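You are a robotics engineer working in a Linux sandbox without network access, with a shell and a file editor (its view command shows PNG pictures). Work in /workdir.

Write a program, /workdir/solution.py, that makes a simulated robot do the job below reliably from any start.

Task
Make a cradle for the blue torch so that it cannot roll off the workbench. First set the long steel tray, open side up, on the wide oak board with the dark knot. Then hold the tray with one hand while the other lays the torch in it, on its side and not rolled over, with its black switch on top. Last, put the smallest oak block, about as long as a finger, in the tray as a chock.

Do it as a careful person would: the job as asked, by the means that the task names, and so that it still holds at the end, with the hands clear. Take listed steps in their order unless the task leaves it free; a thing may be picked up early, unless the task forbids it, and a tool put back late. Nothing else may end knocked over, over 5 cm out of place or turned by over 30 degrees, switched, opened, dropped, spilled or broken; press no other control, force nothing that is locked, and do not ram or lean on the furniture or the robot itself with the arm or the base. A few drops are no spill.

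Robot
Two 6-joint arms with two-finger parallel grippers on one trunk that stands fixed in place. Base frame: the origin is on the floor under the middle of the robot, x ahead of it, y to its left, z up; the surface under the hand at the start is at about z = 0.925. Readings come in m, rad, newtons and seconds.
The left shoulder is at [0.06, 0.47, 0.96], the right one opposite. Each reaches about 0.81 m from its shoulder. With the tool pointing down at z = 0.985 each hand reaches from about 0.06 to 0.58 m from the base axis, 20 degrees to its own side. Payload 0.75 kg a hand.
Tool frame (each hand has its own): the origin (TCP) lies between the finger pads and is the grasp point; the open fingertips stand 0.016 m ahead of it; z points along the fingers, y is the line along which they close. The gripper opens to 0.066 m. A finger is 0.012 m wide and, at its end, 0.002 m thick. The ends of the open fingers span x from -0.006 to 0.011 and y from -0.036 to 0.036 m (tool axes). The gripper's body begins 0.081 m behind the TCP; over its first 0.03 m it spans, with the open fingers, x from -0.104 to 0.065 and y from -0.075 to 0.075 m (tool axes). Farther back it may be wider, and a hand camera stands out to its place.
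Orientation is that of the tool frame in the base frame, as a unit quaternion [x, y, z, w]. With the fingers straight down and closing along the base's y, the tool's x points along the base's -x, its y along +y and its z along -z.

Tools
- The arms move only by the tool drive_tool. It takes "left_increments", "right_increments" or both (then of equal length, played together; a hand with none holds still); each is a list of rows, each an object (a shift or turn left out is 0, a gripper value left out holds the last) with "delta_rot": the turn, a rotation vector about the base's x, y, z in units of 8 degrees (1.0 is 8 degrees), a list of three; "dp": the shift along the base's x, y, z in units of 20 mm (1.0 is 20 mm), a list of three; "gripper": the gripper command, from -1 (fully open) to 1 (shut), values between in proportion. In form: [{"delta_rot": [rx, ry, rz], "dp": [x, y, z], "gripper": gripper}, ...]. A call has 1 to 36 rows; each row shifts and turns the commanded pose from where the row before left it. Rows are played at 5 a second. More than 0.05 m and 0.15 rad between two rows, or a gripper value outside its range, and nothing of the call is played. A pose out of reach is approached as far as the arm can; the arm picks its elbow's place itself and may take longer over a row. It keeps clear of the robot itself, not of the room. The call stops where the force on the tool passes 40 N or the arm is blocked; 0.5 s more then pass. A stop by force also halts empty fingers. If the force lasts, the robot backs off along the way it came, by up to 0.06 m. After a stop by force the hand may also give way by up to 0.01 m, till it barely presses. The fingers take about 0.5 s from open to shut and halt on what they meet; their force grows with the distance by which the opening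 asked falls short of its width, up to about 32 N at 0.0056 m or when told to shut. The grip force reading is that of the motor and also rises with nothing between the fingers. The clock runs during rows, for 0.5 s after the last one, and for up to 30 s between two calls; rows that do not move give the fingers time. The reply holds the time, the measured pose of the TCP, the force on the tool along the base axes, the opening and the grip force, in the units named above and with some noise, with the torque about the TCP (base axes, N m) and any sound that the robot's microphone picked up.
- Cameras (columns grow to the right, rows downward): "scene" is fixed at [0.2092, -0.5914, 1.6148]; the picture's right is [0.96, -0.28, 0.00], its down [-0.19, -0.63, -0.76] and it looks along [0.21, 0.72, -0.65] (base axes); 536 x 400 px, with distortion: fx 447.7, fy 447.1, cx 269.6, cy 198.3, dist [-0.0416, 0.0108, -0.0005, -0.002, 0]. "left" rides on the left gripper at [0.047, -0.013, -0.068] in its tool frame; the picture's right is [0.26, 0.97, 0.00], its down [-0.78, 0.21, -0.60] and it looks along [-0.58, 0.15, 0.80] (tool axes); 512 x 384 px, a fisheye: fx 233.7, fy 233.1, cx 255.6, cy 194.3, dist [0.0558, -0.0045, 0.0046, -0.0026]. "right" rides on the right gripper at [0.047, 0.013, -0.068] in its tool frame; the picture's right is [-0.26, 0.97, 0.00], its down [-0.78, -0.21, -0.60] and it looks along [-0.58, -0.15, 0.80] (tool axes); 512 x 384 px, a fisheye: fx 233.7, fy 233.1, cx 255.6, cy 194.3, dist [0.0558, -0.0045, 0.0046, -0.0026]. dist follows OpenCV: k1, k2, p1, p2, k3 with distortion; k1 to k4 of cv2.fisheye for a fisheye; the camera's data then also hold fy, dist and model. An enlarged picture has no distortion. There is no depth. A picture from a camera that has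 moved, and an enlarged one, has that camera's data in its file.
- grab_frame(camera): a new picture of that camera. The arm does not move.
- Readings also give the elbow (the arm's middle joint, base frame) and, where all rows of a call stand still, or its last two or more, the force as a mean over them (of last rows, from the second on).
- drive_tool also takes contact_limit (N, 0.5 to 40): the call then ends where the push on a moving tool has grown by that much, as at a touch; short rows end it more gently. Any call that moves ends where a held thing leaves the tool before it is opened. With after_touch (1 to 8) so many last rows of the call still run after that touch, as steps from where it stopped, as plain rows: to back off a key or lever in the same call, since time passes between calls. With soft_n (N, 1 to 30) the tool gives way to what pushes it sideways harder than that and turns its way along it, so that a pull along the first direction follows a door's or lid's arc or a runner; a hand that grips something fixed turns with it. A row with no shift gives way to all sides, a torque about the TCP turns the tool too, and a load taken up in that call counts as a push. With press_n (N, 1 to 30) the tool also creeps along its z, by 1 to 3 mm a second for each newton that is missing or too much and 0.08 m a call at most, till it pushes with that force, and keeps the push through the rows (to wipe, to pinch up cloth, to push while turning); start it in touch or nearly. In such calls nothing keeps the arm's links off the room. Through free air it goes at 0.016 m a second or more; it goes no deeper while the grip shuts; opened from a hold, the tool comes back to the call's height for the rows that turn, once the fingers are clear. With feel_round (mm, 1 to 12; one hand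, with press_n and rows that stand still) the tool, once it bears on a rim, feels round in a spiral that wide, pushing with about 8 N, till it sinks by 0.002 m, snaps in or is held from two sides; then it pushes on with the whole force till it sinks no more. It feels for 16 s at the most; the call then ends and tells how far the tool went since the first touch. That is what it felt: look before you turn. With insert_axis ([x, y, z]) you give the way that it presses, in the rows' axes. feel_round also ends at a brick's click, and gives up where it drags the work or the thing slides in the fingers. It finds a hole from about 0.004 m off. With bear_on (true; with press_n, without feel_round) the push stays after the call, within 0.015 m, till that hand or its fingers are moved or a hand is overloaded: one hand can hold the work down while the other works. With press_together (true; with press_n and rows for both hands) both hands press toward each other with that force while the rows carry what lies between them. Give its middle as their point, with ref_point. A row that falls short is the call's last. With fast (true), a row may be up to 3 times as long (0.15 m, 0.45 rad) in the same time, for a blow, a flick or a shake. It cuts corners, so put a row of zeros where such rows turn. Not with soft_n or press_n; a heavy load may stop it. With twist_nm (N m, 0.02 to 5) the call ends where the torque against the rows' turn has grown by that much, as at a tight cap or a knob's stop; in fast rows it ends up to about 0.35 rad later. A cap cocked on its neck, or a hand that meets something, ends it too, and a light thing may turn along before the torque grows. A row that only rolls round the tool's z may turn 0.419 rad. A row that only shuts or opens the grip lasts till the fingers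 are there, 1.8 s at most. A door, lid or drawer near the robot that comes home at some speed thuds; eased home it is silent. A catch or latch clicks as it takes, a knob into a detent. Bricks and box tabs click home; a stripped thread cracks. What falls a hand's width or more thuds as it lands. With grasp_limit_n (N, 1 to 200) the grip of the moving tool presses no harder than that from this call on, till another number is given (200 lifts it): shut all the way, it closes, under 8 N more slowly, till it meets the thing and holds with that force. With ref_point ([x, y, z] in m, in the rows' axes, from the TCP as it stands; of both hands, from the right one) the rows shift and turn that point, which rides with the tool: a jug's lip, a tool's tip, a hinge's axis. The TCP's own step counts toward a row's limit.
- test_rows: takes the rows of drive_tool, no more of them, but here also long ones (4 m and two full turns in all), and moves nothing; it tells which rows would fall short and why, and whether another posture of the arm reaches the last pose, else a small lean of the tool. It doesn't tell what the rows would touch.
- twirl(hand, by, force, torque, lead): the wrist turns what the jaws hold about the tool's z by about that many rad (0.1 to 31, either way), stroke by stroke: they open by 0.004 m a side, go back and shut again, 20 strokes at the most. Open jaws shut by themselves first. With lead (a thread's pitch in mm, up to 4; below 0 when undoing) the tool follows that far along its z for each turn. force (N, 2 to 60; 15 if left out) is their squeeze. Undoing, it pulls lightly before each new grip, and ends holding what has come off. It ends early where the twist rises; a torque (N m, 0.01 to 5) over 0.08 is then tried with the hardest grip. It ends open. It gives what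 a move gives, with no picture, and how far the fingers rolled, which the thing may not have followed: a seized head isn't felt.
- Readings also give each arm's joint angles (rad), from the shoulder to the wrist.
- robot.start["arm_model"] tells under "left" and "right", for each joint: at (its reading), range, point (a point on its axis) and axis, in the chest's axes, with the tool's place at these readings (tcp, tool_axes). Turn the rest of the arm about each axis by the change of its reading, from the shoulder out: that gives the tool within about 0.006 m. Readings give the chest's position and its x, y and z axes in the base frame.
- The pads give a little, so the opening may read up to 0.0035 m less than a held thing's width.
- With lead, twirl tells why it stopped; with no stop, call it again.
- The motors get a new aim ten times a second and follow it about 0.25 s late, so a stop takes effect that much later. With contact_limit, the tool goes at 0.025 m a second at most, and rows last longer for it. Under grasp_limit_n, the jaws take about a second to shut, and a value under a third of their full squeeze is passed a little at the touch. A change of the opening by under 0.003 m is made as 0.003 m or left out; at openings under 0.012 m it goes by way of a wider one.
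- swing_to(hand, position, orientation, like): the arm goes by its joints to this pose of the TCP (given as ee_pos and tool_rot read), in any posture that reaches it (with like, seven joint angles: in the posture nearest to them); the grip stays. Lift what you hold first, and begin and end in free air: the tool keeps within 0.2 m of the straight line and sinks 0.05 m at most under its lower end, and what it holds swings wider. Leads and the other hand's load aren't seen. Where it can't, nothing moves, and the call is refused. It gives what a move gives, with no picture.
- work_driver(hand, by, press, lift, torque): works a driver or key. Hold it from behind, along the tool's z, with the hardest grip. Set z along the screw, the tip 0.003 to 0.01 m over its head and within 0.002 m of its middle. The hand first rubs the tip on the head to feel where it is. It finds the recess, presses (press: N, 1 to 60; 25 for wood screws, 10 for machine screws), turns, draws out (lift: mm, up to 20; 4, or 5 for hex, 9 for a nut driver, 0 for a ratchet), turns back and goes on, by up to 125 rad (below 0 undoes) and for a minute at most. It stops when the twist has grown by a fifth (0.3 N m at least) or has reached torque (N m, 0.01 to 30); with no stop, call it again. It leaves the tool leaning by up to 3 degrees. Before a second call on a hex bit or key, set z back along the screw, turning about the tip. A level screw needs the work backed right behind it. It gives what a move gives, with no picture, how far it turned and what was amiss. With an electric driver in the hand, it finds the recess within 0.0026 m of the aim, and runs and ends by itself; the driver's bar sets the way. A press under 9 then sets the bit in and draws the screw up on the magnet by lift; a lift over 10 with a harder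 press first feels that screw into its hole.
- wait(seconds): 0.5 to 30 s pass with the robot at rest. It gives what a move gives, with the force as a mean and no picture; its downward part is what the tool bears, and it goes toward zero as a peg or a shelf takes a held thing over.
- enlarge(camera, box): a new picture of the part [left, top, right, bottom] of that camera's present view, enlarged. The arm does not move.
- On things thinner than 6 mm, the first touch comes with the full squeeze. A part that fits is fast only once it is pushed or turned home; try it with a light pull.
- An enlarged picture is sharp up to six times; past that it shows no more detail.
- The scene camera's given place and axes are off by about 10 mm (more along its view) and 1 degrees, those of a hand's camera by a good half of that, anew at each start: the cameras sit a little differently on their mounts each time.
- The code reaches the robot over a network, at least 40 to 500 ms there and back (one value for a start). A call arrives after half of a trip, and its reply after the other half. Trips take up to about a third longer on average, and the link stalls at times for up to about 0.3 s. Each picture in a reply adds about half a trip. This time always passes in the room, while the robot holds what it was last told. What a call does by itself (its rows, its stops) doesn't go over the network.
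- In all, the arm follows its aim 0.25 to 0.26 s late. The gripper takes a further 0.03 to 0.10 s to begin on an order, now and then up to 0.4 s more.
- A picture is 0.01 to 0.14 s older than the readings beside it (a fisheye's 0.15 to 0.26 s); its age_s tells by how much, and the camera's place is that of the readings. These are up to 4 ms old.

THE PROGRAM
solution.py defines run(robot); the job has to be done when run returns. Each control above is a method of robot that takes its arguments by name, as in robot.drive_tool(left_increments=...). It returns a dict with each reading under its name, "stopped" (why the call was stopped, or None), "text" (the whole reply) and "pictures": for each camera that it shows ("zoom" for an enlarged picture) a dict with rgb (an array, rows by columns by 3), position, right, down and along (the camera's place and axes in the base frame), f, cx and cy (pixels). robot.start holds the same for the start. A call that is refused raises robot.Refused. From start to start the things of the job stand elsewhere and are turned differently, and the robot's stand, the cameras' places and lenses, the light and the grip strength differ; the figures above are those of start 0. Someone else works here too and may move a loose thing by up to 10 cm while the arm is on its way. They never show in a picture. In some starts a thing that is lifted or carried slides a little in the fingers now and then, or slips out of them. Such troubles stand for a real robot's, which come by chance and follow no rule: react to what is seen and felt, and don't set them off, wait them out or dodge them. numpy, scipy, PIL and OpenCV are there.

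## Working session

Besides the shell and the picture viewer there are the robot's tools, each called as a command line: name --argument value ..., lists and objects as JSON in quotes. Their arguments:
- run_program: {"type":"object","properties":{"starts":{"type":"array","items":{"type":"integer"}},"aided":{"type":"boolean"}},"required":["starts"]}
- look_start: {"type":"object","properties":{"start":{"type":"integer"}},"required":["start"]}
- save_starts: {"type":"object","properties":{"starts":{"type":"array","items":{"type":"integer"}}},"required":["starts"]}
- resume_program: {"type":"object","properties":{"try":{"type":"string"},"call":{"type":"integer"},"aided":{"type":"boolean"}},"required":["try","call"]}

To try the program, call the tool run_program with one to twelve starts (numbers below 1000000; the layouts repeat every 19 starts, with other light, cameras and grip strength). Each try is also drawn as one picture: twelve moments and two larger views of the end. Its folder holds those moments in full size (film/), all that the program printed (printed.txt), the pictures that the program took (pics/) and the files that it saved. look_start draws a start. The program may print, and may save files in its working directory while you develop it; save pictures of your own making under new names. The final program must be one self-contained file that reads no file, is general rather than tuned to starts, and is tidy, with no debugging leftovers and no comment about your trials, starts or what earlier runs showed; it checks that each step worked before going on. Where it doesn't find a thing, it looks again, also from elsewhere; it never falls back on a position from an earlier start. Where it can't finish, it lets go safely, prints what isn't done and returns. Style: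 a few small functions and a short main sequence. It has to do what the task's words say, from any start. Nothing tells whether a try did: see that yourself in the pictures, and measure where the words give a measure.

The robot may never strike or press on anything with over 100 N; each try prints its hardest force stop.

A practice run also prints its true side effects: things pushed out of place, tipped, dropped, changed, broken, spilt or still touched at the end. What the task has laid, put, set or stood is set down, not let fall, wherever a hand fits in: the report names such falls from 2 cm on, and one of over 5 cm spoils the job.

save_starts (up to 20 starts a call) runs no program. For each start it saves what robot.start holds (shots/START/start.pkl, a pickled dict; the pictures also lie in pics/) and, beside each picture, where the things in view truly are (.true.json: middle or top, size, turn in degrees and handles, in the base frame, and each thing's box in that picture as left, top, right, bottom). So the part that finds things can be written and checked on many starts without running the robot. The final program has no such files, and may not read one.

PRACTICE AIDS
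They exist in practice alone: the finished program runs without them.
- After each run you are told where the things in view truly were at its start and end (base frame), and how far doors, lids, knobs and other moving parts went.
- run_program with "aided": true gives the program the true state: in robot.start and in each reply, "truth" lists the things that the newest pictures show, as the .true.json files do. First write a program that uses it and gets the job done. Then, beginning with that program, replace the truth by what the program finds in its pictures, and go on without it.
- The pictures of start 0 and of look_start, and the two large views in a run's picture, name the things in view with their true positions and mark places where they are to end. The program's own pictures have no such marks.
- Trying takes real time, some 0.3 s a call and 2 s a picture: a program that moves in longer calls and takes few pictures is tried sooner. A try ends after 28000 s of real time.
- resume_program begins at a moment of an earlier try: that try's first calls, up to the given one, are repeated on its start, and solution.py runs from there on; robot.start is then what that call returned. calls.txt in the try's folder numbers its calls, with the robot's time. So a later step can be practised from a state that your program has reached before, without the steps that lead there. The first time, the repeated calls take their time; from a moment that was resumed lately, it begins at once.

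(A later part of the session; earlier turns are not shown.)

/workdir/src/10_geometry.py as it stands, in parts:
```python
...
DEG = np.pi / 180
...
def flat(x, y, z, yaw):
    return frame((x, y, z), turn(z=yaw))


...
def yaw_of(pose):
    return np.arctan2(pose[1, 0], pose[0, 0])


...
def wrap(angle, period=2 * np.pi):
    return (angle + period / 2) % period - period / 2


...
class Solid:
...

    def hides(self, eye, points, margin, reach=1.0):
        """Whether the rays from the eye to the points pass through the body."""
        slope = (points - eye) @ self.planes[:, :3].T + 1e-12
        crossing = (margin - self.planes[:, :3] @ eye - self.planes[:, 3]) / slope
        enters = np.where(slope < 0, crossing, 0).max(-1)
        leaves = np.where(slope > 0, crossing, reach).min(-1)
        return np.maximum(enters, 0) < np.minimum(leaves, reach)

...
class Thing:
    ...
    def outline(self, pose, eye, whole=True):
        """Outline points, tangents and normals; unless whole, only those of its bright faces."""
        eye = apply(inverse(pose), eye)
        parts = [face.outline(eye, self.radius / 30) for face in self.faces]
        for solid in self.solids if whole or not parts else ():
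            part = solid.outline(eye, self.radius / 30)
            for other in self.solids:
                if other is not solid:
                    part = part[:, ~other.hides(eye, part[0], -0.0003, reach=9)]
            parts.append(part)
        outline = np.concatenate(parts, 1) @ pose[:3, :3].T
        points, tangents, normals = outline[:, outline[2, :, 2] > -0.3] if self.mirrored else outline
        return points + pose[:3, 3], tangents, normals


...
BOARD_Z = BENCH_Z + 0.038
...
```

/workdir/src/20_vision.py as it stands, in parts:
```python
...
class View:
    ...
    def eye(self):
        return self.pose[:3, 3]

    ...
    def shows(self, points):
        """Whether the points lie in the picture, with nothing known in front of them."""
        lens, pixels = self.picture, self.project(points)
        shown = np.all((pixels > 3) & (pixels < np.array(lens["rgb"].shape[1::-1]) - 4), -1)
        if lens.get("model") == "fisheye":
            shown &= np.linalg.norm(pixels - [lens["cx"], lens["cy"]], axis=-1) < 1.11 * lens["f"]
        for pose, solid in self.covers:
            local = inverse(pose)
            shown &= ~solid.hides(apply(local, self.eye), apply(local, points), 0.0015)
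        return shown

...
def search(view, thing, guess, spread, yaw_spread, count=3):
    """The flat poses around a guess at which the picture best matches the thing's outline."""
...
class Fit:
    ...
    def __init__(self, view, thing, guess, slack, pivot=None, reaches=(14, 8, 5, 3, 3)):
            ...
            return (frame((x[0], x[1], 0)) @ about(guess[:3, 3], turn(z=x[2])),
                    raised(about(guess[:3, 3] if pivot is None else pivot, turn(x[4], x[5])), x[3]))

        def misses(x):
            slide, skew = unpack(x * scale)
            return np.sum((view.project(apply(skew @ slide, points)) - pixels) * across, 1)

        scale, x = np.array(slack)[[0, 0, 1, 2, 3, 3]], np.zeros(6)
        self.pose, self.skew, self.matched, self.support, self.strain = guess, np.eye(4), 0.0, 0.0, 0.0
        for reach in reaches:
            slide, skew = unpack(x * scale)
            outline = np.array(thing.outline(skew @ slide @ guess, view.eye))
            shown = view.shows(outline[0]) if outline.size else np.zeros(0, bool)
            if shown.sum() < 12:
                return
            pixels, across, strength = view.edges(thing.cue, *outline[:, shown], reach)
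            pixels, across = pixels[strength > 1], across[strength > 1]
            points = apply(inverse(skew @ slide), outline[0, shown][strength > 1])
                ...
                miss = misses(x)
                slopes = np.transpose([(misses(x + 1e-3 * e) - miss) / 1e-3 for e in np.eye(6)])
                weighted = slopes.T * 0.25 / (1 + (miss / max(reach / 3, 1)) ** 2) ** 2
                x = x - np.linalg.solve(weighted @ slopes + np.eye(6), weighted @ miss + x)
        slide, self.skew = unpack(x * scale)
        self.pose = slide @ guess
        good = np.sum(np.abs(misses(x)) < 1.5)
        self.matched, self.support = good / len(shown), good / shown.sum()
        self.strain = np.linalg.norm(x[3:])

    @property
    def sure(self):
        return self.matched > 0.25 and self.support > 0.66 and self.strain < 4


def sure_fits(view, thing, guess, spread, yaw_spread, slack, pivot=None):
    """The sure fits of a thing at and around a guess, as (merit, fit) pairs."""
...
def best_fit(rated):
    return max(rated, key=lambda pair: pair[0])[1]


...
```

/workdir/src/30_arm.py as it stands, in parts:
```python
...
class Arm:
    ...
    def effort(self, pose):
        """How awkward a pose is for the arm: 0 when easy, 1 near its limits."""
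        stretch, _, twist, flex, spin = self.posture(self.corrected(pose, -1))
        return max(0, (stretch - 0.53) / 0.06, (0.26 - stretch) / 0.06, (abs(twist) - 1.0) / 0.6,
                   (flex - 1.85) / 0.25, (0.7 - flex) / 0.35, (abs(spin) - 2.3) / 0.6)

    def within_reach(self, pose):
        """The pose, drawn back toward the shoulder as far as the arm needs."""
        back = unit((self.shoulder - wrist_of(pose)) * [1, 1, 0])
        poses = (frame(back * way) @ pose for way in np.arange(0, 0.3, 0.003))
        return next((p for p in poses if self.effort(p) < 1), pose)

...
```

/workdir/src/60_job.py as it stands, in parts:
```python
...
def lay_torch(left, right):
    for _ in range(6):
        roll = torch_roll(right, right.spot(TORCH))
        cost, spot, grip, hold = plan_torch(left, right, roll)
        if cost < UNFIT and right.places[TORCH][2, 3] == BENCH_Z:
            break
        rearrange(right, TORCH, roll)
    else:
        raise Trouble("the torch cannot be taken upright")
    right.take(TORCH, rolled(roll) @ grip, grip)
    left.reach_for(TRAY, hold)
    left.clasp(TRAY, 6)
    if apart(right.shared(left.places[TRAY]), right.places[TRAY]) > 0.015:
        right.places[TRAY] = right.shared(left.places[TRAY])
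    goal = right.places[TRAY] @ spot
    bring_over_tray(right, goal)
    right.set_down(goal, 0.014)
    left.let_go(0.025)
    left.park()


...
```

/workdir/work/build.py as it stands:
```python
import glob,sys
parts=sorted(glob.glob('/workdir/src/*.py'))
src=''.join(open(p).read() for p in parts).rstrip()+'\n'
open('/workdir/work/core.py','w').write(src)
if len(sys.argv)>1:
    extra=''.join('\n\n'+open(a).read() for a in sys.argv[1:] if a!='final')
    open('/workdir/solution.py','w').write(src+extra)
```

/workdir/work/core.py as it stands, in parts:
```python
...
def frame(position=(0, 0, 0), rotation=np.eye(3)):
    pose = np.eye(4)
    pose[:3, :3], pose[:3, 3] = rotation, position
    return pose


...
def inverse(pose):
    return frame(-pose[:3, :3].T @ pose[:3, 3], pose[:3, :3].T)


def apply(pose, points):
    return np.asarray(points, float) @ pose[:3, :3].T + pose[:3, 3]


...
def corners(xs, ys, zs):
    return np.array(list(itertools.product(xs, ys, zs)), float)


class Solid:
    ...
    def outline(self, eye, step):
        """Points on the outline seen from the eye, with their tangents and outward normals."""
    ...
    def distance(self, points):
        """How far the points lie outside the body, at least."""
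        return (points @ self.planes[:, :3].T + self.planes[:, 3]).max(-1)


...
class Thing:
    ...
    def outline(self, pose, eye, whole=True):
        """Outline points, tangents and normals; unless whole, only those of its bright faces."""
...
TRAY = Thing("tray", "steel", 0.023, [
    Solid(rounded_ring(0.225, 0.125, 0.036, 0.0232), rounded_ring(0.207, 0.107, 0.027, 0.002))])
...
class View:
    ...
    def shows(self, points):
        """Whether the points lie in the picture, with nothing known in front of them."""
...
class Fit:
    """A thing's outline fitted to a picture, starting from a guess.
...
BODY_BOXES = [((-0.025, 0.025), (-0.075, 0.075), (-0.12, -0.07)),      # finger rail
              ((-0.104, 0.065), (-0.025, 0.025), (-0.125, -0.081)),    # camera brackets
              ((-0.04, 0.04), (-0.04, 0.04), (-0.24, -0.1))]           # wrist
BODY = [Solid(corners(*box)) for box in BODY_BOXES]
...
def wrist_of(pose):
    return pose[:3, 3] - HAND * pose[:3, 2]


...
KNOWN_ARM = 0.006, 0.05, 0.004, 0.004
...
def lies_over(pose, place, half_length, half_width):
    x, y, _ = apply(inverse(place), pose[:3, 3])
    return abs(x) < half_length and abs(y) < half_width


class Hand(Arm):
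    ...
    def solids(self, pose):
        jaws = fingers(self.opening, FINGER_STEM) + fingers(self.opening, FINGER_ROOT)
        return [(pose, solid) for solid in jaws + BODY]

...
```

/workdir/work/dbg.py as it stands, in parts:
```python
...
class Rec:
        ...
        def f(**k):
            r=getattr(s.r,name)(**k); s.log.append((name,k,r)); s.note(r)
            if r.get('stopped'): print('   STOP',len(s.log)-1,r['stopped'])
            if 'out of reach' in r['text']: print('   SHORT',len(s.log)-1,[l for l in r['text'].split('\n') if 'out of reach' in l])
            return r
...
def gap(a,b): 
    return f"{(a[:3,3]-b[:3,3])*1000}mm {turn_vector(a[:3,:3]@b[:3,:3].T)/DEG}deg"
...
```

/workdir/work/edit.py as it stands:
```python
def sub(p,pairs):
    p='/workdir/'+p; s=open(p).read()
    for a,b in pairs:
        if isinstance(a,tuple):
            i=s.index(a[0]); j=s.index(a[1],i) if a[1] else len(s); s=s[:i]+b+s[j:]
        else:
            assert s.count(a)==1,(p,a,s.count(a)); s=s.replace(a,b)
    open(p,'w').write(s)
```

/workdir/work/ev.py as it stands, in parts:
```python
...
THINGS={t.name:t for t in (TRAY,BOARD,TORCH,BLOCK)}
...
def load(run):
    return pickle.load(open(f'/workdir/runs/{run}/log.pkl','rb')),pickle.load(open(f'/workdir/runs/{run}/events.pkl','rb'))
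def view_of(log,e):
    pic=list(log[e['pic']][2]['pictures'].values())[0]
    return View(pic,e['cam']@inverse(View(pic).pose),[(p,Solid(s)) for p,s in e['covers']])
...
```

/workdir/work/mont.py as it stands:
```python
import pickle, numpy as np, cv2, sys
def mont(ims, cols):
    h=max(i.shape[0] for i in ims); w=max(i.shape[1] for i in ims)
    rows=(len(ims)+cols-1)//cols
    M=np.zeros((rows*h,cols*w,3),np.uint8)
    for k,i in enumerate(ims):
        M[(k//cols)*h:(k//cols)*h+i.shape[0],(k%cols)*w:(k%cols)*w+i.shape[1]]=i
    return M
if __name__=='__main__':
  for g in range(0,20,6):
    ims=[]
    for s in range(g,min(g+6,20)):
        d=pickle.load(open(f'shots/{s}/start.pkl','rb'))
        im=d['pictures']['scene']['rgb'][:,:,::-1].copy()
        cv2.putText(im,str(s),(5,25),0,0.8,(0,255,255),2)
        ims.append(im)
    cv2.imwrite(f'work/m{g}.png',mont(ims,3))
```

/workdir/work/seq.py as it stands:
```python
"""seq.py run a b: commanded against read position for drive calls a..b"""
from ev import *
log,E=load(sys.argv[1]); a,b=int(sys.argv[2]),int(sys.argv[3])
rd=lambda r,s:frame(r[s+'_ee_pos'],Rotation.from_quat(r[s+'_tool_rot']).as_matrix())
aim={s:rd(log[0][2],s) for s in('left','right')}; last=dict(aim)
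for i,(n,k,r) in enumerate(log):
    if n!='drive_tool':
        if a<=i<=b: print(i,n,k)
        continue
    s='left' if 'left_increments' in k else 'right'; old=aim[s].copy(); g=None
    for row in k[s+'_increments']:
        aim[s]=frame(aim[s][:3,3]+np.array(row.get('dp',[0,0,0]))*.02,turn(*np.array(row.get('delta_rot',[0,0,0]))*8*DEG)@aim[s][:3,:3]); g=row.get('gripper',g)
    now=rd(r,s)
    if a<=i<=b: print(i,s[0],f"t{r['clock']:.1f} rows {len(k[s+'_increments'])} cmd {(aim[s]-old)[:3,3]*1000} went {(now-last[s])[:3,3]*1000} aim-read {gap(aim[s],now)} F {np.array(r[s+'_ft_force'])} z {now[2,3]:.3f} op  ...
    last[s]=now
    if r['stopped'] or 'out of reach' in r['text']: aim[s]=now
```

```bash
cd /workdir/work; python3 ev.py 034_start88 18 52 55 108; python3 - <<'EOF'
from ev import *
log,E=load('034_start88')
for n in (18,52,55,108,141):
    for e in [e for e in E if e['n']==n][:1]:
        v=view_of(log,e); f=Fit(v,TRAY,e['guess'],e['slack'],e['pivot']); o=TRAY.outline(e['guess'],v.eye)[0]
        print(n,f.matched,f.support,f.strain,v.shows(o).mean(),gap(f.pose,e['guess']))
EOF
python3 seq.py 034_start93 176 183 | cut -c1-190;  python3 seq.py 034_start93 234 249 | cut -c1-190
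```

```text
18 0.294478527607362 0.9411764705882353 0.20038627255340302 0.32515337423312884 [-2.4 -0.5  0. ]mm [ 0.   0.  -0.1]deg
52 0.3803680981595092 1.0 0.5158445688826669 0.37423312883435583 [ 2.3 -0.8  0. ]mm [0.  0.  0.7]deg
55 0.17791411042944785 0.9666666666666667 0.07755985113647712 0.18404907975460122 [-2.4  0.   0. ]mm [ 0.   0.  -0.4]deg
108 0.22699386503067484 0.8222222222222222 0.3422518652372265 0.27607361963190186 [2.1 0.1 0. ]mm [0.  0.  0.2]deg
141 0.2331288343558282 0.8260869565217391 0.2893728051814565 0.26993865030674846 [ 1.5 -0.4  0. ]mm [0.  0.  0.4]deg
176 r t304.0 rows 10 cmd [ 33.  128.3  -0. ] went [ 33.6 124.8  14.9] aim-read [2.  5.7 3. ]mm [ 0.2 -0.9 -0.3]deg F [-11.9 -20.1  -8.9] z 1.039 op 0.0285   
177 r t306.0 rows 7 cmd [ 67.7  42.4 -10.1] went [ 66.2  46.  -12.6] aim-read [3.5 2.2 5.5]mm [ 0.2 -1.  -0.5]deg F [-21.7 -29.4 -11.6] z 1.027 op 0.0285   
178 grab_frame {'camera': 'right'}
179 r t307.8 rows 4 cmd [  3.5   2.1 -26.5] went [  4.9   2.3 -23.1] aim-read [2.1 2.  2.1]mm [ 0.  -0.6 -0.8]deg F [6.  7.9 5.2] z 1.004 op 0.0285   
180 r t309.3 rows 4 cmd [ -1.3  -0.2 -14.4] went [ 1.7  0.4 -9.9] aim-read [-1.   1.4 -2.3]mm [-0.4  0.4 -1.1]deg F [11.2 16.4  9.4] z 0.994 op 0.0281   
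181 r t310.6 rows 4 cmd [ -3.   -0.6 -11.5] went [-0.2 -0.4 -0.1] aim-read [ -3.7   1.1 -13.7]mm [-1.   1.6 -1.3]deg F [19.4 25.7 15.6] z 0.994 op 0.0281   
182 r t311.6 rows 2 cmd [0.  0.  8.7] went [-1.6 -1.2  0.4] aim-read [-2.1  2.3 -5.4]mm [-0.8  0.9 -1.1]deg F [-3.6 -7.7  0.9] z 0.994 op 0.0281   
183 r t313.0 rows 4 cmd [ 2.  -2.2 43.4] went [-3. -1. 32.] aim-read [2.9 1.1 6. ]mm [ 0.4 -1.1 -0.7]deg F [-21.7 -29.5 -12.2] z 1.026 op 0.0281   
234 grab_frame {'camera': 'right'}
235 r t404.9 rows 4 cmd [  7.4   3.8 -23.6] went [  8.9   3.8 -18.1] aim-read [ 1.7  1.2 -1.5]mm [-0.3 -0.9 -0.9]deg F [3.  4.3 5.5] z 1.005 op 0.0277   
236 r t405.9 rows 2 cmd [-1.5  0.  -5.6] went [ 0.4 -1.2 -7.6] aim-read [-0.2  2.4  0.5]mm [-0.4 -0.8 -0.8]deg F [6.  6.6 5.9] z 0.997 op 0.0277   
237 r t407.2 rows 4 cmd [ 1.8  5.9 -8.9] went [  1.4   4.  -13.1] aim-read [0.3 4.3 4.7]mm [ 0.3 -1.  -0.7]deg F [-19.3 -25.5  -6.1] z 0.984 op 0.0277   
238 r t408.2 rows 2 cmd [-0. -0. -3.] went [ 0.4  0.6 -0.1] aim-read [-0.1  3.7  1.8]mm [ 0.2 -0.9 -0.7]deg F [-3.4 -5.6  1.6] z 0.984 op 0.0277   
239 r t409.2 rows 2 cmd [-0. -0. -3.] went [ 0.8  0.5 -0.1] aim-read [-0.9  3.2 -1.1]mm [-0.  -0.6 -0.6]deg F [5.9 8.  6. ] z 0.984 op 0.0277   
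240 r t410.2 rows 2 cmd [ 0. -0. -3.] went [ 0.8  1.  -0.7] aim-read [-1.7  2.2 -3.4]mm [-0.3 -0.  -0.7]deg F [13.5 16.5 10.4] z 0.983 op 0.0277   
241 r t411.2 rows 2 cmd [ 0.  0. -3.] went [0.8 0.9 0.1] aim-read [-2.5  1.3 -6.5]mm [-0.6  0.3 -0.7]deg F [15.  19.5 12.8] z 0.983 op 0.0277   
242 r t412.1 rows 2 cmd [ 0. -0. -3.] went [ 0.   0.5 -0.6] aim-read [-2.5  0.8 -8.9]mm [-0.7  0.6 -0.9]deg F [18.1 23.  15.3] z 0.983 op 0.0277   
243 r t413.1 rows 2 cmd [ 0.  -0.   3.9] went [-0.4 -0.4  0.2] aim-read [-2.1  1.2 -5.2]mm [-0.5  0.3 -1. ]deg F [-5.2 -6.8  1.1] z 0.983 op 0.0277   
244 r t414.9 rows 3 cmd [0. 0. 0.] went [-0.1  0.1 -0.1] aim-read [-2.   1.1 -5.1]mm [-0.5  0.4 -0.9]deg F [4.7 5.6 2.7] z 0.983 op 0.0417 g-0.26  
245 r t417.5 rows 10 cmd [-12.9 -19.8  79.1] went [-14.1 -16.7  40.9] aim-read [-0.9 -2.  33.1]mm [ 1.9 -2.5 -0.7]deg F [ 0.3  1.1 -8. ] z 1.024 op 0.0417   
246 r t419.5 rows 7 cmd [-0.9 -2.1 25.2] went [ 2.  -2.3 31.9] aim-read [-3.8 -1.8 26.4]mm [ 1.5 -2.3 -0.7]deg F [-2.8 -2.5  0.4] z 1.055 op 0.0417  stopped in row 7 (right hand): the force 
247 l t421.3 rows 3 cmd [0. 0. 0.] went [ 0.1 -1.  -0.2] aim-read [ 0.1 -1.7 -0.2]mm [-0.2  0.3 -0.7]deg F [-3.3  1.2 -1.7] z 0.989 op 0.0281 g0.15  
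248 l t423.7 rows 9 cmd [-0.5 -0.5 75.1] went [-0.7  0.2 79.9] aim-read [ 0.3 -2.4 -5.1]mm [-0.   0.9 -0.6]deg F [-21.5  11.9 -11.2] z 1.068 op 0.0281   
249 l t425.0 rows 4 cmd [-3.   1.9 40. ] went [-2.5  1.4 40.7] aim-read [-0.2 -1.8 -5.8]mm [ 0.1  0.9 -0.9]deg F [-23.7  14.2 -15.6] z 1.109 op 0.0281   
```

View /workdir/work/s.png

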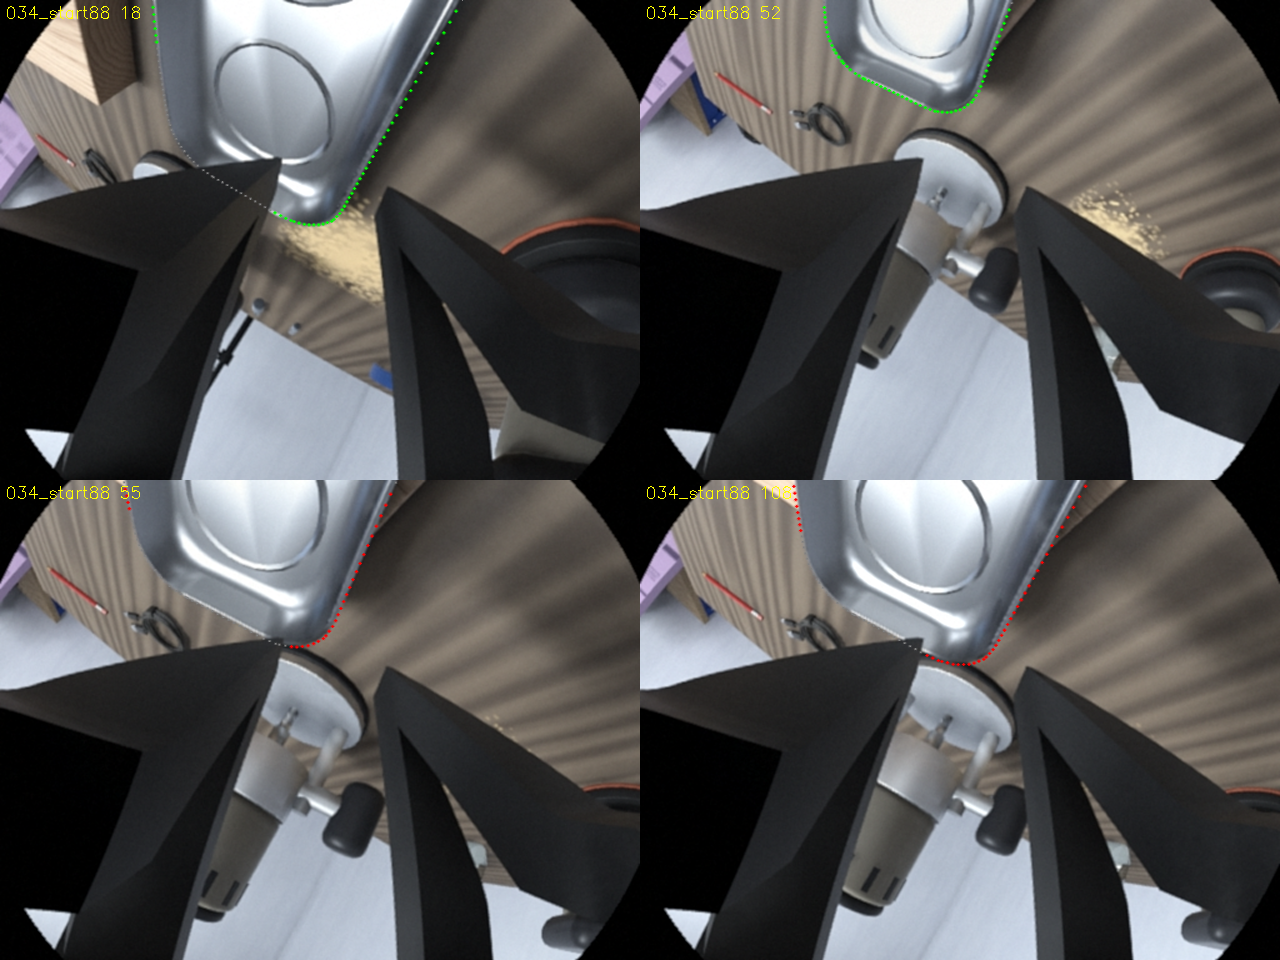

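```bash
cd /workdir/work; python3 - <<'EOF'
from ev import *
log,E=load('034_start93')
rd=lambda r,s:frame(r[s+'_ee_pos'],Rotation.from_quat(r[s+'_tool_rot']).as_matrix())
for n in (179,180,181,183,235,237,243,245,246):
    r=log[n][2]; L,R=rd(r,'left'),rd(r,'right')
    c=[[ round(1000*s.distance(apply(inverse(L)@R,corners(*(np.linspace(a,b,9) for a,b in box)))).min()) for s in BODY] for box in BODY_BOXES]
    print(n,c,np.round(np.linalg.norm(wrist_of(R)-[.06,-.47,.96]),3),np.array(r['right_joint angles'])*100)
print(log[245][2]['text']); print(log[246][2]['text'])
EOF
grep bearings ../runs/034_start93/trace.txt
```

```text
179 [[97, 57, 82], [54, 61, 60], [111, 71, 96]] 0.581 [ 94.8  76.4   0.   77.1 -34.9  90.6  53.6]
180 [[97, 57, 82], [54, 58, 57], [110, 70, 95]] 0.577 [ 94.6  75.9   0.   81.9 -37.2  85.3  56. ]
181 [[97, 57, 82], [55, 58, 57], [111, 71, 96]] 0.576 [ 94.8  75.4   0.   82.7 -38.   84.6  56.9]
183 [[101, 61, 86], [56, 70, 69], [114, 74, 99]] 0.587 [ 94.4  75.7   0.   70.2 -31.1  98.3  48.9]
235 [[83, 46, 70], [38, 67, 63], [94, 63, 80]] 0.59 [ 89.7  82.6   0.   65.1 -20.9  92.   33.2]
237 [[79, 41, 66], [31, 57, 53], [89, 54, 75]] 0.591 [ 90.1  86.4   0.   63.7 -22.3  92.   34.7]
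243 [[77, 40, 64], [31, 56, 51], [88, 52, 74]] 0.59 [ 90.2  86.2   0.   66.  -24.1  87.4  36. ]
245 [[94, 58, 82], [46, 76, 71], [103, 73, 91]] 0.591 [ 89.7  78.5   0.   64.1 -19.  101.2  29.8]
246 [[99, 62, 86], [61, 88, 83], [111, 84, 97]] 0.592 [ 89.7  75.2   0.   62.3 -21.1 100.7  31.2]
clock: 417.5
left_ee_pos: [0.5335, 0.1671, 0.9883]
left_tool_rot: [-0.292, 0.938, -0.18, 0.045]
left_ft_force: [-2.5, 2.2, 4.6]
left_wrist_torque: [0.03, -0.02, -0.02]
left_opening: 0.0031
left_finger_force: 7.0
left_joint angles: [0.504, 0.508, 0.0, 1.124, 0.199, 1.187, 1.061]
left_elbow: [0.2331, 0.3738, 1.1929]
right_ee_pos: [0.5092, 0.0415, 1.0235]
right_tool_rot: [-0.294, 0.887, 0.116, 0.335]
right_ft_force: [0.3, 1.1, -8.0]
right_wrist_torque: [0.24, -0.29, 0.03]
right_opening: 0.0417
right_finger_force: 0.0
right_joint angles: [0.897, 0.785, 0.0, 0.641, -0.19, 1.012, 0.298]
right_elbow: [0.219, -0.2709, 1.1299]
right joints allow a turn about the tool's z of: [2.618, -3.316]
chest position: [0.0, -0.0, 0.96]
chest axes: [[1.0, 0.0, 0.0001], [0.0, 1.0, 0.0], [-0.0001, 0.0, 1.0]]
clock: 419.5
left_ee_pos: [0.5335, 0.167, 0.9884]
left_tool_rot: [-0.292, 0.938, -0.181, 0.044]
left_ft_force: [-4.5, 0.8, -2.1]
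left_wrist_torque: [0.02, -0.35, 0.11]
left_opening: 0.0031
left_finger_force: 6.9
left_joint angles: [0.504, 0.508, 0.0, 1.124, 0.199, 1.187, 1.061]
left_elbow: [0.2331, 0.3738, 1.1929]
right_ee_pos: [0.5112, 0.0392, 1.0554]
right_tool_rot: [-0.284, 0.879, 0.125, 0.362]
right_ft_force: [-2.8, -2.5, 0.4]
right_wrist_torque: [-0.02, -0.07, -0.07]
right_opening: 0.0417
right_finger_force: 0.0
right_joint angles: [0.897, 0.752, 0.0, 0.623, -0.211, 1.007, 0.312]
right_elbow: [0.2148, -0.276, 1.1379]
right joints allow a turn about the tool's z of: [2.618, -3.316]
chest position: [0.0001, -0.0, 0.96]
chest axes: [[1.0, 0.0, 0.0], [0.0, 1.0, 0.0], [0.0, 0.0, 1.0]]
stops so far: 1, the hardest at 40 N
stopped in row 7 (right hand): the force on the tool passed its limit at 40 N (the readings are from after the stop); the commanded pose is now the measured one
[5] l bearings [1.8 0.4 0.1] rise 2 mount [  1.6   1.4 -14.6]
[12] r bearings [-0.   0.2 -2.2] rise 7 mount [ 6.   0.9 -5.6]
```

```bash
cd /workdir && cat > work/p1.py <<'EOF'
import sys; sys.path.insert(0,'work')
from edit import sub
sub('src/20_vision.py', [
('''        for pose, solid in self.covers:
            local = inverse(pose)
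            shown &= ~solid.hides(apply(local, self.eye), apply(local, points), 0.0015)
''','''        near = 0.02 / np.linalg.norm(points - self.eye, axis=-1)    # what is right at the lens does not show
        for pose, solid in self.covers:
            local = inverse(pose)
            shown &= ~solid.hides(apply(local, self.eye), apply(local, points), 0.0015, near)
'''),
])
sub('src/10_geometry.py', [
('''    def hides(self, eye, points, margin, reach=1.0):
        """Whether the rays from the eye to the points pass through the body."""''','''    def hides(self, eye, points, margin, near=0.0, far=1.0):
        """Whether the rays from the eye (at 0) to the points (at 1) pass through the body between near and far."""'''),
("crossing, reach).min(-1)","crossing, far).min(-1)"),
("np.maximum(enters, 0) < np.minimum(leaves, reach)","np.maximum(enters, near) < np.minimum(leaves, far)"),
("-0.0003, reach=9","-0.0003, far=9"),
])
sub('src/30_arm.py', [("if self.effort(p) < 1), pose)","if self.effort(p) < 0.92), pose)")])
EOF
python3 work/p1.py && python3 work/build.py && cd work && cat > t_tray.py <<'EOF'
"""can the right camera re-find the tray with the load in hand?"""
from ev import *
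import glob,re,os
for d in sorted(glob.glob('/workdir/runs/03[14]_*')):
    run=os.path.basename(d); log,E=load(run); tr=open(d+'/trace.txt').read().split('\n')
    tray=None; seen=set()
    for e in E:
        if e['thing']=='tray' and e['fit'] is not None and abs(e['guess'][2,3]-BOARD_Z)<1e-6 and list(log[e['pic']][2]['pictures'])[0]=='right':
            l=[l for l in tr if l.startswith(f"[{e['n']}] r find tray (")]
            if l: x,y,z,w=map(float,re.search(r'\((.*?),(.*?),z(\S+) y(\S+)',l[0]).groups()); tray=flat(x,y,z,w*DEG); T0=l[0].split('T(')[1]
        if e['thing'] in('torch','block') and e['pivot'] is None and e['guess'][2,3]>.995 and tray is not None and e['n'] not in seen and lies_over(e['guess'],tray,.1,.06):
            seen.add(e['n']); v=view_of(log,e); r=log[e['pic']-1][2]
            th=THINGS[e['thing']]; v.covers+= [(e['guess'],s) for s in th.solids]
            v.covers=[(p,s) for p,s in v.covers if len(s.points)!=len(TRAY.solids[0].points)]
            piv=np.array(r['right_ee_pos'])
            f=Fit(v,TRAY,tray,KNOWN_ARM,piv)
            fs=sure_fits(v,TRAY,tray,.025,.15,KNOWN_ARM,piv); b=best_fit(fs) if fs else None
            print(run,e['n'],e['thing'],f'm{f.matched:.2f} s{f.support:.2f}',(f.pose-tray)[:2,3]*1000,'|',b and (f'm{b.matched:.2f} s{b.support:.2f} st{b.strain:.1f} {(b.pose-tray)[:2,3]*1000} {wrap(yaw_of(b.pose)-yaw_of(tray))/DEG:.0f}'))
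EOF
python3 t_tray.py; python3 - <<'EOF'
from ev import *
log,E=load('034_start88')
for n in (18,52,55,108,141):
    for e in [e for e in E if e['n']==n][:1]:
        v=view_of(log,e); f=Fit(v,TRAY,e['guess'],e['slack'],e['pivot']); o=TRAY.outline(e['guess'],v.eye)[0]
        print(n,f.matched,f.support,f.strain,v.shows(o).mean(),gap(f.pose,e['guess']))
EOF
```

```text
031_start67 203 torch m0.18 s1.00 [-6.8  2.2] | None
031_start67 294 block m0.42 s1.00 [-4.7 -2.5] | m0.42 s1.00 st0.6 [-4.7 -2.5] 1
031_start69 69 torch m0.12 s1.00 [ 0.  -0.1] | None
031_start69 112 block m0.39 s0.94 [ 0.4 -0.8] | m0.39 s0.94 st0.1 [ 0.4 -0.8] 1
031_start70 115 torch m0.13 s1.00 [-0.7  0.8] | None
031_start70 149 block m0.29 s0.85 [ 1.6 -1.3] | m0.29 s0.85 st0.2 [ 1.6 -1.3] -0
031_start78 165 torch m0.26 s0.91 [-1.1  0.9] | m0.26 s0.91 st1.1 [-1.1  0.9] 1
031_start78 226 torch m0.21 s1.00 [-3.5  2.9] | None
031_start78 265 block m0.33 s0.87 [ 2.7 -0. ] | m0.33 s0.87 st0.2 [ 2.7 -0. ] -0
031_start79 92 torch m0.13 s1.00 [-0.6  0.8] | None
031_start79 121 block m0.40 s0.88 [-0.7 -2.3] | m0.40 s0.88 st0.6 [-0.7 -2.3] 1
031_start80 496 torch m0.11 s1.00 [-2.4  2.5] | None
031_start80 538 block m0.42 s0.95 [-1.3 -2.5] | m0.42 s0.95 st0.6 [-1.3 -2.5] 0
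031_start81 191 torch m0.04 s0.22 [ 1.  -1.1] | None
031_start81 225 block m0.42 s0.89 [ 1.  -1.2] | m0.42 s0.90 st0.2 [ 0.9 -1.2] 0
031_start82 144 torch m0.15 s0.96 [-1.9  1.7] | None
031_start82 177 block m0.32 s0.83 [0.4 0.1] | m0.36 s0.92 st0.8 [-1.5 -1.8] 0
031_start83 257 torch m0.15 s1.00 [ 0.1 -0.2] | None
031_start83 310 block m0.39 s0.91 [ 2.7 -1.8] | m0.39 s0.91 st0.3 [ 2.7 -1.8] -1
031_start84 67 torch m0.15 s1.00 [-1.9  1.6] | None
031_start84 105 block m0.38 s0.98 [-0.1 -2.6] | m0.38 s0.98 st0.2 [-0.1 -2.6] 0
031_start85 162 torch m0.09 s1.00 [-3.3  4. ] | None
031_start85 203 block m0.29 s0.98 [-1.4  0.5] | m0.29 s0.98 st0.6 [-1.4  0.5] -0
031_start86 125 torch m0.21 s0.97 [-10.6   3.9] | None
031_start86 161 block m0.34 s0.82 [-4.7  1.7] | m0.41 s0.99 st0.8 [-6.4 -0.4] 1
034_start67 71 torch m0.19 s0.97 [-5.5  2.2] | None
034_start67 104 block m0.46 s1.00 [-3.8 -1.4] | m0.46 s1.00 st0.5 [-3.8 -1.4] 0
034_start70 344 torch m0.12 s1.00 [-0.8  1. ] | None
034_start70 381 block m0.28 s0.90 [ 0.5 -2.8] | m0.28 s0.90 st0.4 [ 0.5 -2.8] -0
034_start83 66 torch m0.09 s0.60 [-0.5  0.7] | None
034_start83 101 block m0.42 s0.87 [ 3.  -3.3] | m0.42 s0.87 st0.3 [ 3.  -3.3] -0
034_start87 126 torch m0.11 s0.95 [0.7 1. ] | None
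034_start87 196 block m0.32 s1.00 [ 2.6 -2.1] | m0.32 s1.00 st0.4 [ 2.6 -2.1] 0
034_start88 643 torch m0.18 s1.00 [-0.9  4.4] | None
034_start88 676 block m0.25 s1.00 [-5.6  1.8] | m0.25 s1.00 st0.1 [-5.6  1.8] -0
034_start89 113 torch m0.00 s0.00 [0. 0.] | None
034_start89 145 block m0.23 s1.00 [-0.2 -1.7] | None
034_start90 62 torch m0.27 s1.00 [-0.9  1. ] | m0.27 s1.00 st0.8 [-0.9  1. ] 1
034_start90 146 block m0.29 s0.87 [ 1.2 -2.3] | m0.29 s0.87 st0.5 [ 1.2 -2.3] 0
034_start91 61 torch m0.37 s1.00 [-0.3 -2.9] | m0.37 s1.00 st0.2 [-0.3 -2.9] 1
034_start91 114 block m0.48 s0.89 [-0.2 -3.9] | m0.49 s0.91 st0.2 [-0.2 -3.9] -0
034_start92 69 torch m0.00 s0.00 [0. 0.] | None
034_start92 106 block m0.20 s0.97 [0.9 0.2] | None
034_start93 178 torch m0.20 s0.78 [ 1.6 -2.5] | None
034_start93 234 torch m0.17 s0.80 [-0.3 -0.1] | None
034_start93 272 block m0.47 s0.74 [-1.5 -2.6] | m0.47 s0.74 st0.4 [-1.5 -2.6] 0
034_start94 68 torch m0.09 s1.00 [-1.3  1.5] | None
034_start94 125 block m0.24 s0.97 [-2.8 -5. ] | None
034_start95 105 torch m0.09 s1.00 [-3.2  2.7] | None
034_start95 142 block m0.34 s0.87 [1.8 0.8] | m0.34 s0.87 st0.5 [1.8 0.8] -0
034_start95 186 block m0.25 s0.98 [-0.2  1.1] | None
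18 0.3312883435582822 0.9473684210526315 0.17751351879878235 0.3619631901840491 [-2.4 -0.5  0. ]mm [ 0.   0.  -0.1]deg
52 0.3803680981595092 1.0 0.5150976973720072 0.37423312883435583 [ 2.3 -0.8  0. ]mm [0.  0.  0.7]deg
55 0.22699386503067484 0.9736842105263158 0.09244441459832012 0.2331288343558282 [-2.2  0.   0. ]mm [ 0.   0.  -0.4]deg
108 0.26993865030674846 0.8627450980392157 0.3044123555667873 0.3128834355828221 [2.  0.1 0. ]mm [0.  0.  0.2]deg
141 0.26380368098159507 0.8431372549019608 0.24877348902475435 0.3067484662576687 [ 1.3 -0.4  0. ]mm [0.  0.  0.3]deg
```

```bash
cd /workdir/work && python3 - <<'EOF'
import glob,re,numpy as np
np.set_printoptions(precision=0,suppress=True)
P=lambda l:np.array([float(x) for x in re.search(r'\((.*?),(.*?),z\S+ y(\S+)',l).groups()])
T=lambda l:P(l.split(' T')[1])
out=[]
for d in sorted(glob.glob('/workdir/runs/019_*')+glob.glob('/workdir/runs/03[14]_*')):
    lb={};lm={};tr={};n=0
    for l in open(d+'/trace.txt'):
        m=re.match(r'\[\d+\] ([lr]) (find board \(|bearings|find tray \(|clasp tray)',l)
        if not m: continue
        s,k=m.groups()
        if 'board' in k: lb[s]=P(l)
        elif k=='bearings': lm[s]=lb[s]
        elif 'find tray' in k: tr[s]=(P(l),T(l),'z0.963' in l)
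        elif tr['l'][2] and 'r' in tr and n<1:
            n+=1
            dd=tr['l'][0]+np.r_[(lm['r']-lm['l'])[:2],0]-tr['r'][0]; mv=tr['l'][1]-tr['r'][1]
            out.append(f"{d[-2:]}:{dd*[1000,1000,1]}"+(f" moved {mv*[1000,1000,1]}" if abs(mv[:2]).max()>.002 else ''))
print(' '.join(out))
EOF
```

```text
66:[0. 1. 0.] 67:[ 2. -1.  1.] 68:[2. 3. 0.] 69:[3. 0. 0.] 70:[-2.  1.  0.] 71:[-1.  2. -1.] 72:[0. 5. 0.] 73:[ 1.  4. -1.] 74:[-3.  3. -1.] 75:[-5. -3.  0.] 76:[1. 5. 0.] 77:[ 0. -1.  0.] 67:[ 0. -1.  2.] 69:[ 6. -1.  0.] 70:[-1.  2.  1.] 78:[0. 2. 1.] 79:[-2.  0.  0.] 80:[-3.  3. -1.] 81:[1. 1. 0.] 82:[1. 1. 0.] 83:[0. 3. 0.] 84:[0. 1. 0.] 85:[3. 4. 0.] 86:[0. 3. 1.] 67:[0. 0. 1.] 70:[-1.  2. -1.] 83:[-1.  2.  0.] 87:[-1.  0.  0.] 88:[-5.  1.  0.] 89:[-1.  3.  0.] 90:[0. 4. 0.] 91:[-3. -1.  0.] 92:[0. 3. 0.] 93:[14.  5.  5.] moved [15.  5.  5.] 94:[-4.  3.  0.] 95:[-1.  3.  0.]
```

```bash
cd /workdir && cat > work/p1.py <<'EOF'
import sys; sys.path.insert(0,'work')
from edit import sub
sub('src/20_vision.py', [
('''        self.strain = np.linalg.norm(x[3:])

    @property
    def sure(self):
        return self.matched > 0.25 and self.support > 0.66 and self.strain < 4
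''','''        self.strain = np.linalg.norm(x[3:])
        self.sure = self.matched > (0.15 if thing is TRAY else 0.25) and self.support > 0.66 and self.strain < 4
'''),
('''        self.pose, self.skew, self.matched, self.support, self.strain = guess, np.eye(4), 0.0, 0.0, 0.0
''','''        self.pose, self.skew, self.matched, self.support, self.sure = guess, np.eye(4), 0.0, 0.0, False
'''),
])
sub('src/60_job.py', [("right.places[TRAY]) > 0.015:","right.places[TRAY]) > 0.008:")])
EOF
python3 work/p1.py; grep -n "strain" src/*.py work/trace.py | cut -c1-120; cd work; sed -n '/plan block/,$p' ../runs/034_start95/trace.txt | grep -v "still" | cut -c1-160 | head -14; python3 seq.py 034_start95 140 148 | cut -c1-190; sed -n '/plan block/,$p' ../runs/034_start90/trace.txt | cut -c1-160 | tail -16;  sed -n 12,34p ../runs/034_start89/trace.txt | cut -c1-160
```

```text
src/20_vision.py:147:        self.strain = np.linalg.norm(x[3:])
src/20_vision.py:148:        self.sure = self.matched > (0.15 if thing is TRAY else 0.25) and self.support > 0.66 and se
src/20_vision.py:157:    return [(score + fit.matched - 0.03 * fit.strain - 0.1 * np.linalg.norm((fit.pose - guess)[:2, 
work/trace.py:23:    return '' if r is None else f"m{r[1].matched:.2f} s{r[1].support:.2f} st{r[1].strain:.1f}"+" EDGE"*
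[124] plan block c0.3 x5 hd180 p20 r0
[127] r find block (0.542,-0.216,z0.925 y-77 r0 p-0) m1.00 s1.00 st0.4 T(0.556,-0.220,z0.925 y-77 t0)
[129] r find block (0.542,-0.217,z0.925 y-77 r0 p-0) m1.00 s1.00 st0.3 T(0.556,-0.220,z0.925 y-77 t0)
[137] r down [-0.7 -0.3 -1.7]mm [-0.  -0.5  0.2]deg push 4 open 0.0480
[138] r clasp block 0.0290 rel [ 5.3 -1.1 22.6] x5 hd-180 p20 r-0
[142] r aslant block NO guess (0.409,-0.044,z1.009 y50 r0 p0)  T(0.418,-0.046,z0.993 y-129 t4)
[145] TROUBLE sink the right hand met something on its way down
Trying again: the right hand met something on its way down.
[156] TROUBLE sink the right hand met something on its way down
[165] r find tray (0.457,-0.032,z0.963 y52 r0 p-0) m0.83 s0.90 st0.6 T(0.467,-0.033,z0.963 y52 t0)
[165] r find torch (0.488,-0.050,z0.967 y61 r0 p-0) m0.92 s0.92 st0.4 T(0.496,-0.046,z0.967 y59 t0)
[165] roll -12
[165] HOLD 2 of 2
[167] r find block (0.540,-0.225,z0.925 y104 r0 p-0) m0.81 s0.81 st0.2 T(0.552,-0.223,z0.925 y-77 t0)
140 r t274.5 rows 16 cmd [-185.9  124.1    4.2] went [-183.8  123.6   -9. ] aim-read [-0.1  1.1 17. ]mm [ 0.9 -1.9 -0.4]deg F [13.5 15.3  4.6] z 1.034 op 0.0290   
141 r t276.6 rows 7 cmd [ 51.5  61.2 -10. ] went [47.5 58.4  1.4] aim-read [3.8 3.9 5.6]mm [-0.1 -0.7 -0.5]deg F [-13.5 -16.8  -9.1] z 1.035 op 0.0290   
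142 grab_frame {'camera': 'right'}
143 r t278.8 rows 4 cmd [  3.1   4.7 -26.4] went [  5.    6.2 -21.3] aim-read [1.9 2.5 0.5]mm [-0.5 -0.3 -0.2]deg F [0.7 0.4 5. ] z 1.014 op 0.0290   
144 r t279.9 rows 2 cmd [-2.1 -1.4 -4.9] went [-1.  -0.8 -4.1] aim-read [ 0.8  1.9 -0.3]mm [-0.5 -0.2 -0.3]deg F [1.6 2.8 4.7] z 1.010 op 0.0290   
145 r t281.4 rows 4 cmd [ -1.1  -0.6 -11.9] went [ 0.5  0.9 -4.4] aim-read [-0.7  0.4 -7.8]mm [-1.3  0.5 -0.3]deg F [ 9.9 10.8 17.4] z 1.005 op 0.0290   
146 r t282.8 rows 4 cmd [ 1.6 -1.3 45.8] went [-1.4 -2.1 26.2] aim-read [ 2.3  1.2 11.8]mm [ 0.3 -0.9 -0.3]deg F [-11.1 -12.2  -9. ] z 1.032 op 0.0290   
147 r t286.1 rows 13 cmd [ 135.7 -185.8   -4.5] went [ 135.6 -186.4    1.6] aim-read [2.4 1.7 5.7]mm [ 0.1 -1.5 -0.1]deg F [-29.7  -9.9 -11.6] z 1.033 op 0.0290   
148 r t288.3 rows 8 cmd [  2.1   2.9 -68.5] went [  2.   2. -75.] aim-read [ 2.5  2.6 12.2]mm [ 0.1 -2.5 -0. ]deg F [23.4  7.4  9.7] z 0.958 op 0.0290   
[130] HOLD 2 of 2
[132] r find block (0.410,-0.263,z0.925 y-1 r0 p-0) m0.78 s0.78 st0.6 EDGE T(0.410,-0.261,z0.925 y179 t90)
[132] plan block c0.3 x-8 hd-0 p30 r0
[135] r find block (0.412,-0.265,z0.925 y-2 r0 p-0) m0.84 s0.92 st0.5 EDGE T(0.410,-0.261,z0.925 y179 t90)
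[138] r find block (0.412,-0.264,z0.925 y-2 r0 p-0) m0.79 s0.79 st0.6 EDGE T(0.410,-0.261,z0.925 y179 t90)
[141] r down [ 0.5  0.2 -0.3]mm [-0.1 -0.4 -0. ]deg push 6 open 0.0477
[142] r clasp block 0.0188 rel [-8.4  0.2 22.8] x-8 hd0 p30 r-0
[146] r aslant block (0.435,0.054,z1.014 y35 r2 p9) guess (0.411,0.032,z1.013 y41 r1 p1) m0.29 s1.00 st1.5 T(0.407,0.034,z1.008 y-139 t90)
[146] still tray True
[157] r down [-0.8 -0.5  6.7]mm [-0.9  0.9 -0.3]deg push -2 open 0.0188
[161] r find tray (0.455,0.043,z0.963 y41 r0 p-0) m0.46 s0.86 st0.1 T(0.454,0.044,z0.963 y41 t0)
[161] still board True
[161] r find torch (0.466,0.018,z0.967 y43 r0 p-0) m0.93 s0.93 st0.6 T(0.466,0.024,z0.967 y42 t0)
[161] roll -5
[161] r find block (0.385,0.009,z0.967 y41 r0 p-0) m0.97 s0.97 st1.0 EDGE T(0.384,0.013,z0.967 y-139 t90)
[161] HOLD 3 of 3
[18] l find tray (0.512,0.251,z0.925 y-1 r0 p-0) m0.44 s0.86 st0.2 T(0.521,0.248,z0.925 y0 t0)
[21] l down [ 0.5 -0.9 -0.6]mm [-0.4 -0.5  0.1]deg push 6 open 0.0281
[22] l clasp tray 0.0026 rel [ 0.4 60.3 22.9] x0 hd-0 p15 r-20
   STOP 26 stopped in row 8 (left hand): the held thing left the tool; the commanded pose is now the measured one
[26] TROUBLE play the tray slipped out of the fingers
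Trying again: the tray slipped out of the fingers.
[34] HOLD 0 of 0
[36] l find tray NO T(0.531,0.169,z0.922 y18 t17)
[36] l aslant tray (0.525,0.169,z0.954 y15 r-10 p15)  m0.77 s0.83 st2.0 T(0.531,0.169,z0.922 y18 t17)
[38] r find board (0.491,0.034,z0.925 y40 r0 p-0) m0.77 s0.92 st0.1 T(0.484,0.047,z0.925 y221 t0)
[38] plan tray x0 hd-0 p15 r-10 (0.478,0.048,z0.963 y40 r0 p-0) off [0. 0.]
[41] l aslant tray (0.522,0.171,z0.956 y15 r-9 p15) guess (0.525,0.169,z0.954 y15 r-10 p15) m0.57 s0.99 st0.3 T(0.531,0.169,z0.922 y18 t17)
[44] l aslant tray NO guess (0.522,0.171,z0.956 y15 r-9 p15)  T(0.541,0.240,z0.925 y15 t0)
Trying again: the tray is not where it was.
[52] HOLD 0 of 0
[54] l find tray (0.534,0.242,z0.925 y14 r0 p-0) m0.80 s0.80 st0.2 T(0.541,0.240,z0.925 y15 t0)
[56] r find board (0.491,0.034,z0.925 y40 r0 p-0) m0.93 s0.93 st0.1 T(0.484,0.047,z0.925 y221 t0)
[56] plan tray x0 hd-0 p15 r-20 (0.479,0.048,z0.963 y40 r0 p-0) off [0. 0.]
[59] l find tray (0.531,0.244,z0.925 y14 r0 p-0) m0.56 s0.97 st0.1 T(0.541,0.240,z0.925 y15 t0)
[61] l find tray (0.531,0.243,z0.925 y14 r0 p-0) m0.48 s0.95 st0.3 T(0.541,0.240,z0.925 y15 t0)
[67] l down [-0.3  0.2 -1.5]mm [0.1 0.  0.1]deg push 0 open 0.0276
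[68] l clasp tray 0.0026 rel [-0.7 59.9 22.9] x-1 hd-0 p15 r-20
[73] r aslant tray (0.495,0.035,z0.999 y40 r-4 p-1) guess (0.491,0.038,z0.998 y40 r1 p-1) m0.71 s0.82 st0.9 T(0.488,0.048,z0.992 y41 t2)
```

```bash
cd /workdir/work && python3 build.py && python3 ev.py 034_start95 142 186 034_start90 146 62 && python3 - <<'EOF'
import glob,re,collections
R=collections.defaultdict(list)
for d in sorted(glob.glob('/workdir/runs/01[6-9]_*')+glob.glob('/workdir/runs/03[14]_*')):
    try: L=open(d+'/trace.txt').read().split('\n')
    except: continue
    for a,b in zip(L,L[1:]):
        m=re.match(r'\[\d+\] roll (\S+)',b); t=re.search(r'find torch \(.*?,z(\S+) .* t(\d+)\)',a)
        if m and t: R[(t[1],int(t[2])//6*6)].append(m[1])
for k in sorted(R): print(k,dict(sorted(collections.Counter(R[k]).items(),key=lambda p:999 if p[0]=='None' else int(p[0]))))
EOF
```

```text
('0.925', 0) {'-8': 1, '-7': 2, '-6': 7, '-5': 10, '-4': 20, '-3': 29, '-2': 18, '-1': 23, '0': 5}
('0.925', 36) {'-41': 2, '-40': 1, '-38': 2, '33': 1, '34': 2, '36': 1, '37': 2, 'None': 7}
('0.925', 72) {'-71': 1, '70': 1, '79': 1, 'None': 3}
('0.925', 108) {'105': 1, '106': 1, '108': 2, 'None': 19}
('0.925', 138) {'None': 27}
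('0.925', 174) {'None': 9}
('0.967', 0) {'-15': 1, '-13': 1, '-12': 2, '-11': 1, '-10': 2, '-9': 4, '-8': 10, '-7': 20, '-6': 37, '-5': 33, '-4': 20, '-3': 10, '-2': 2, 'None': 6}
('0.967', 6) {'-11': 1, '-7': 1, '-5': 1}
('0.967', 72) {'None': 2}
('0.967', 108) {'109': 3, '111': 4, 'None': 7}
```

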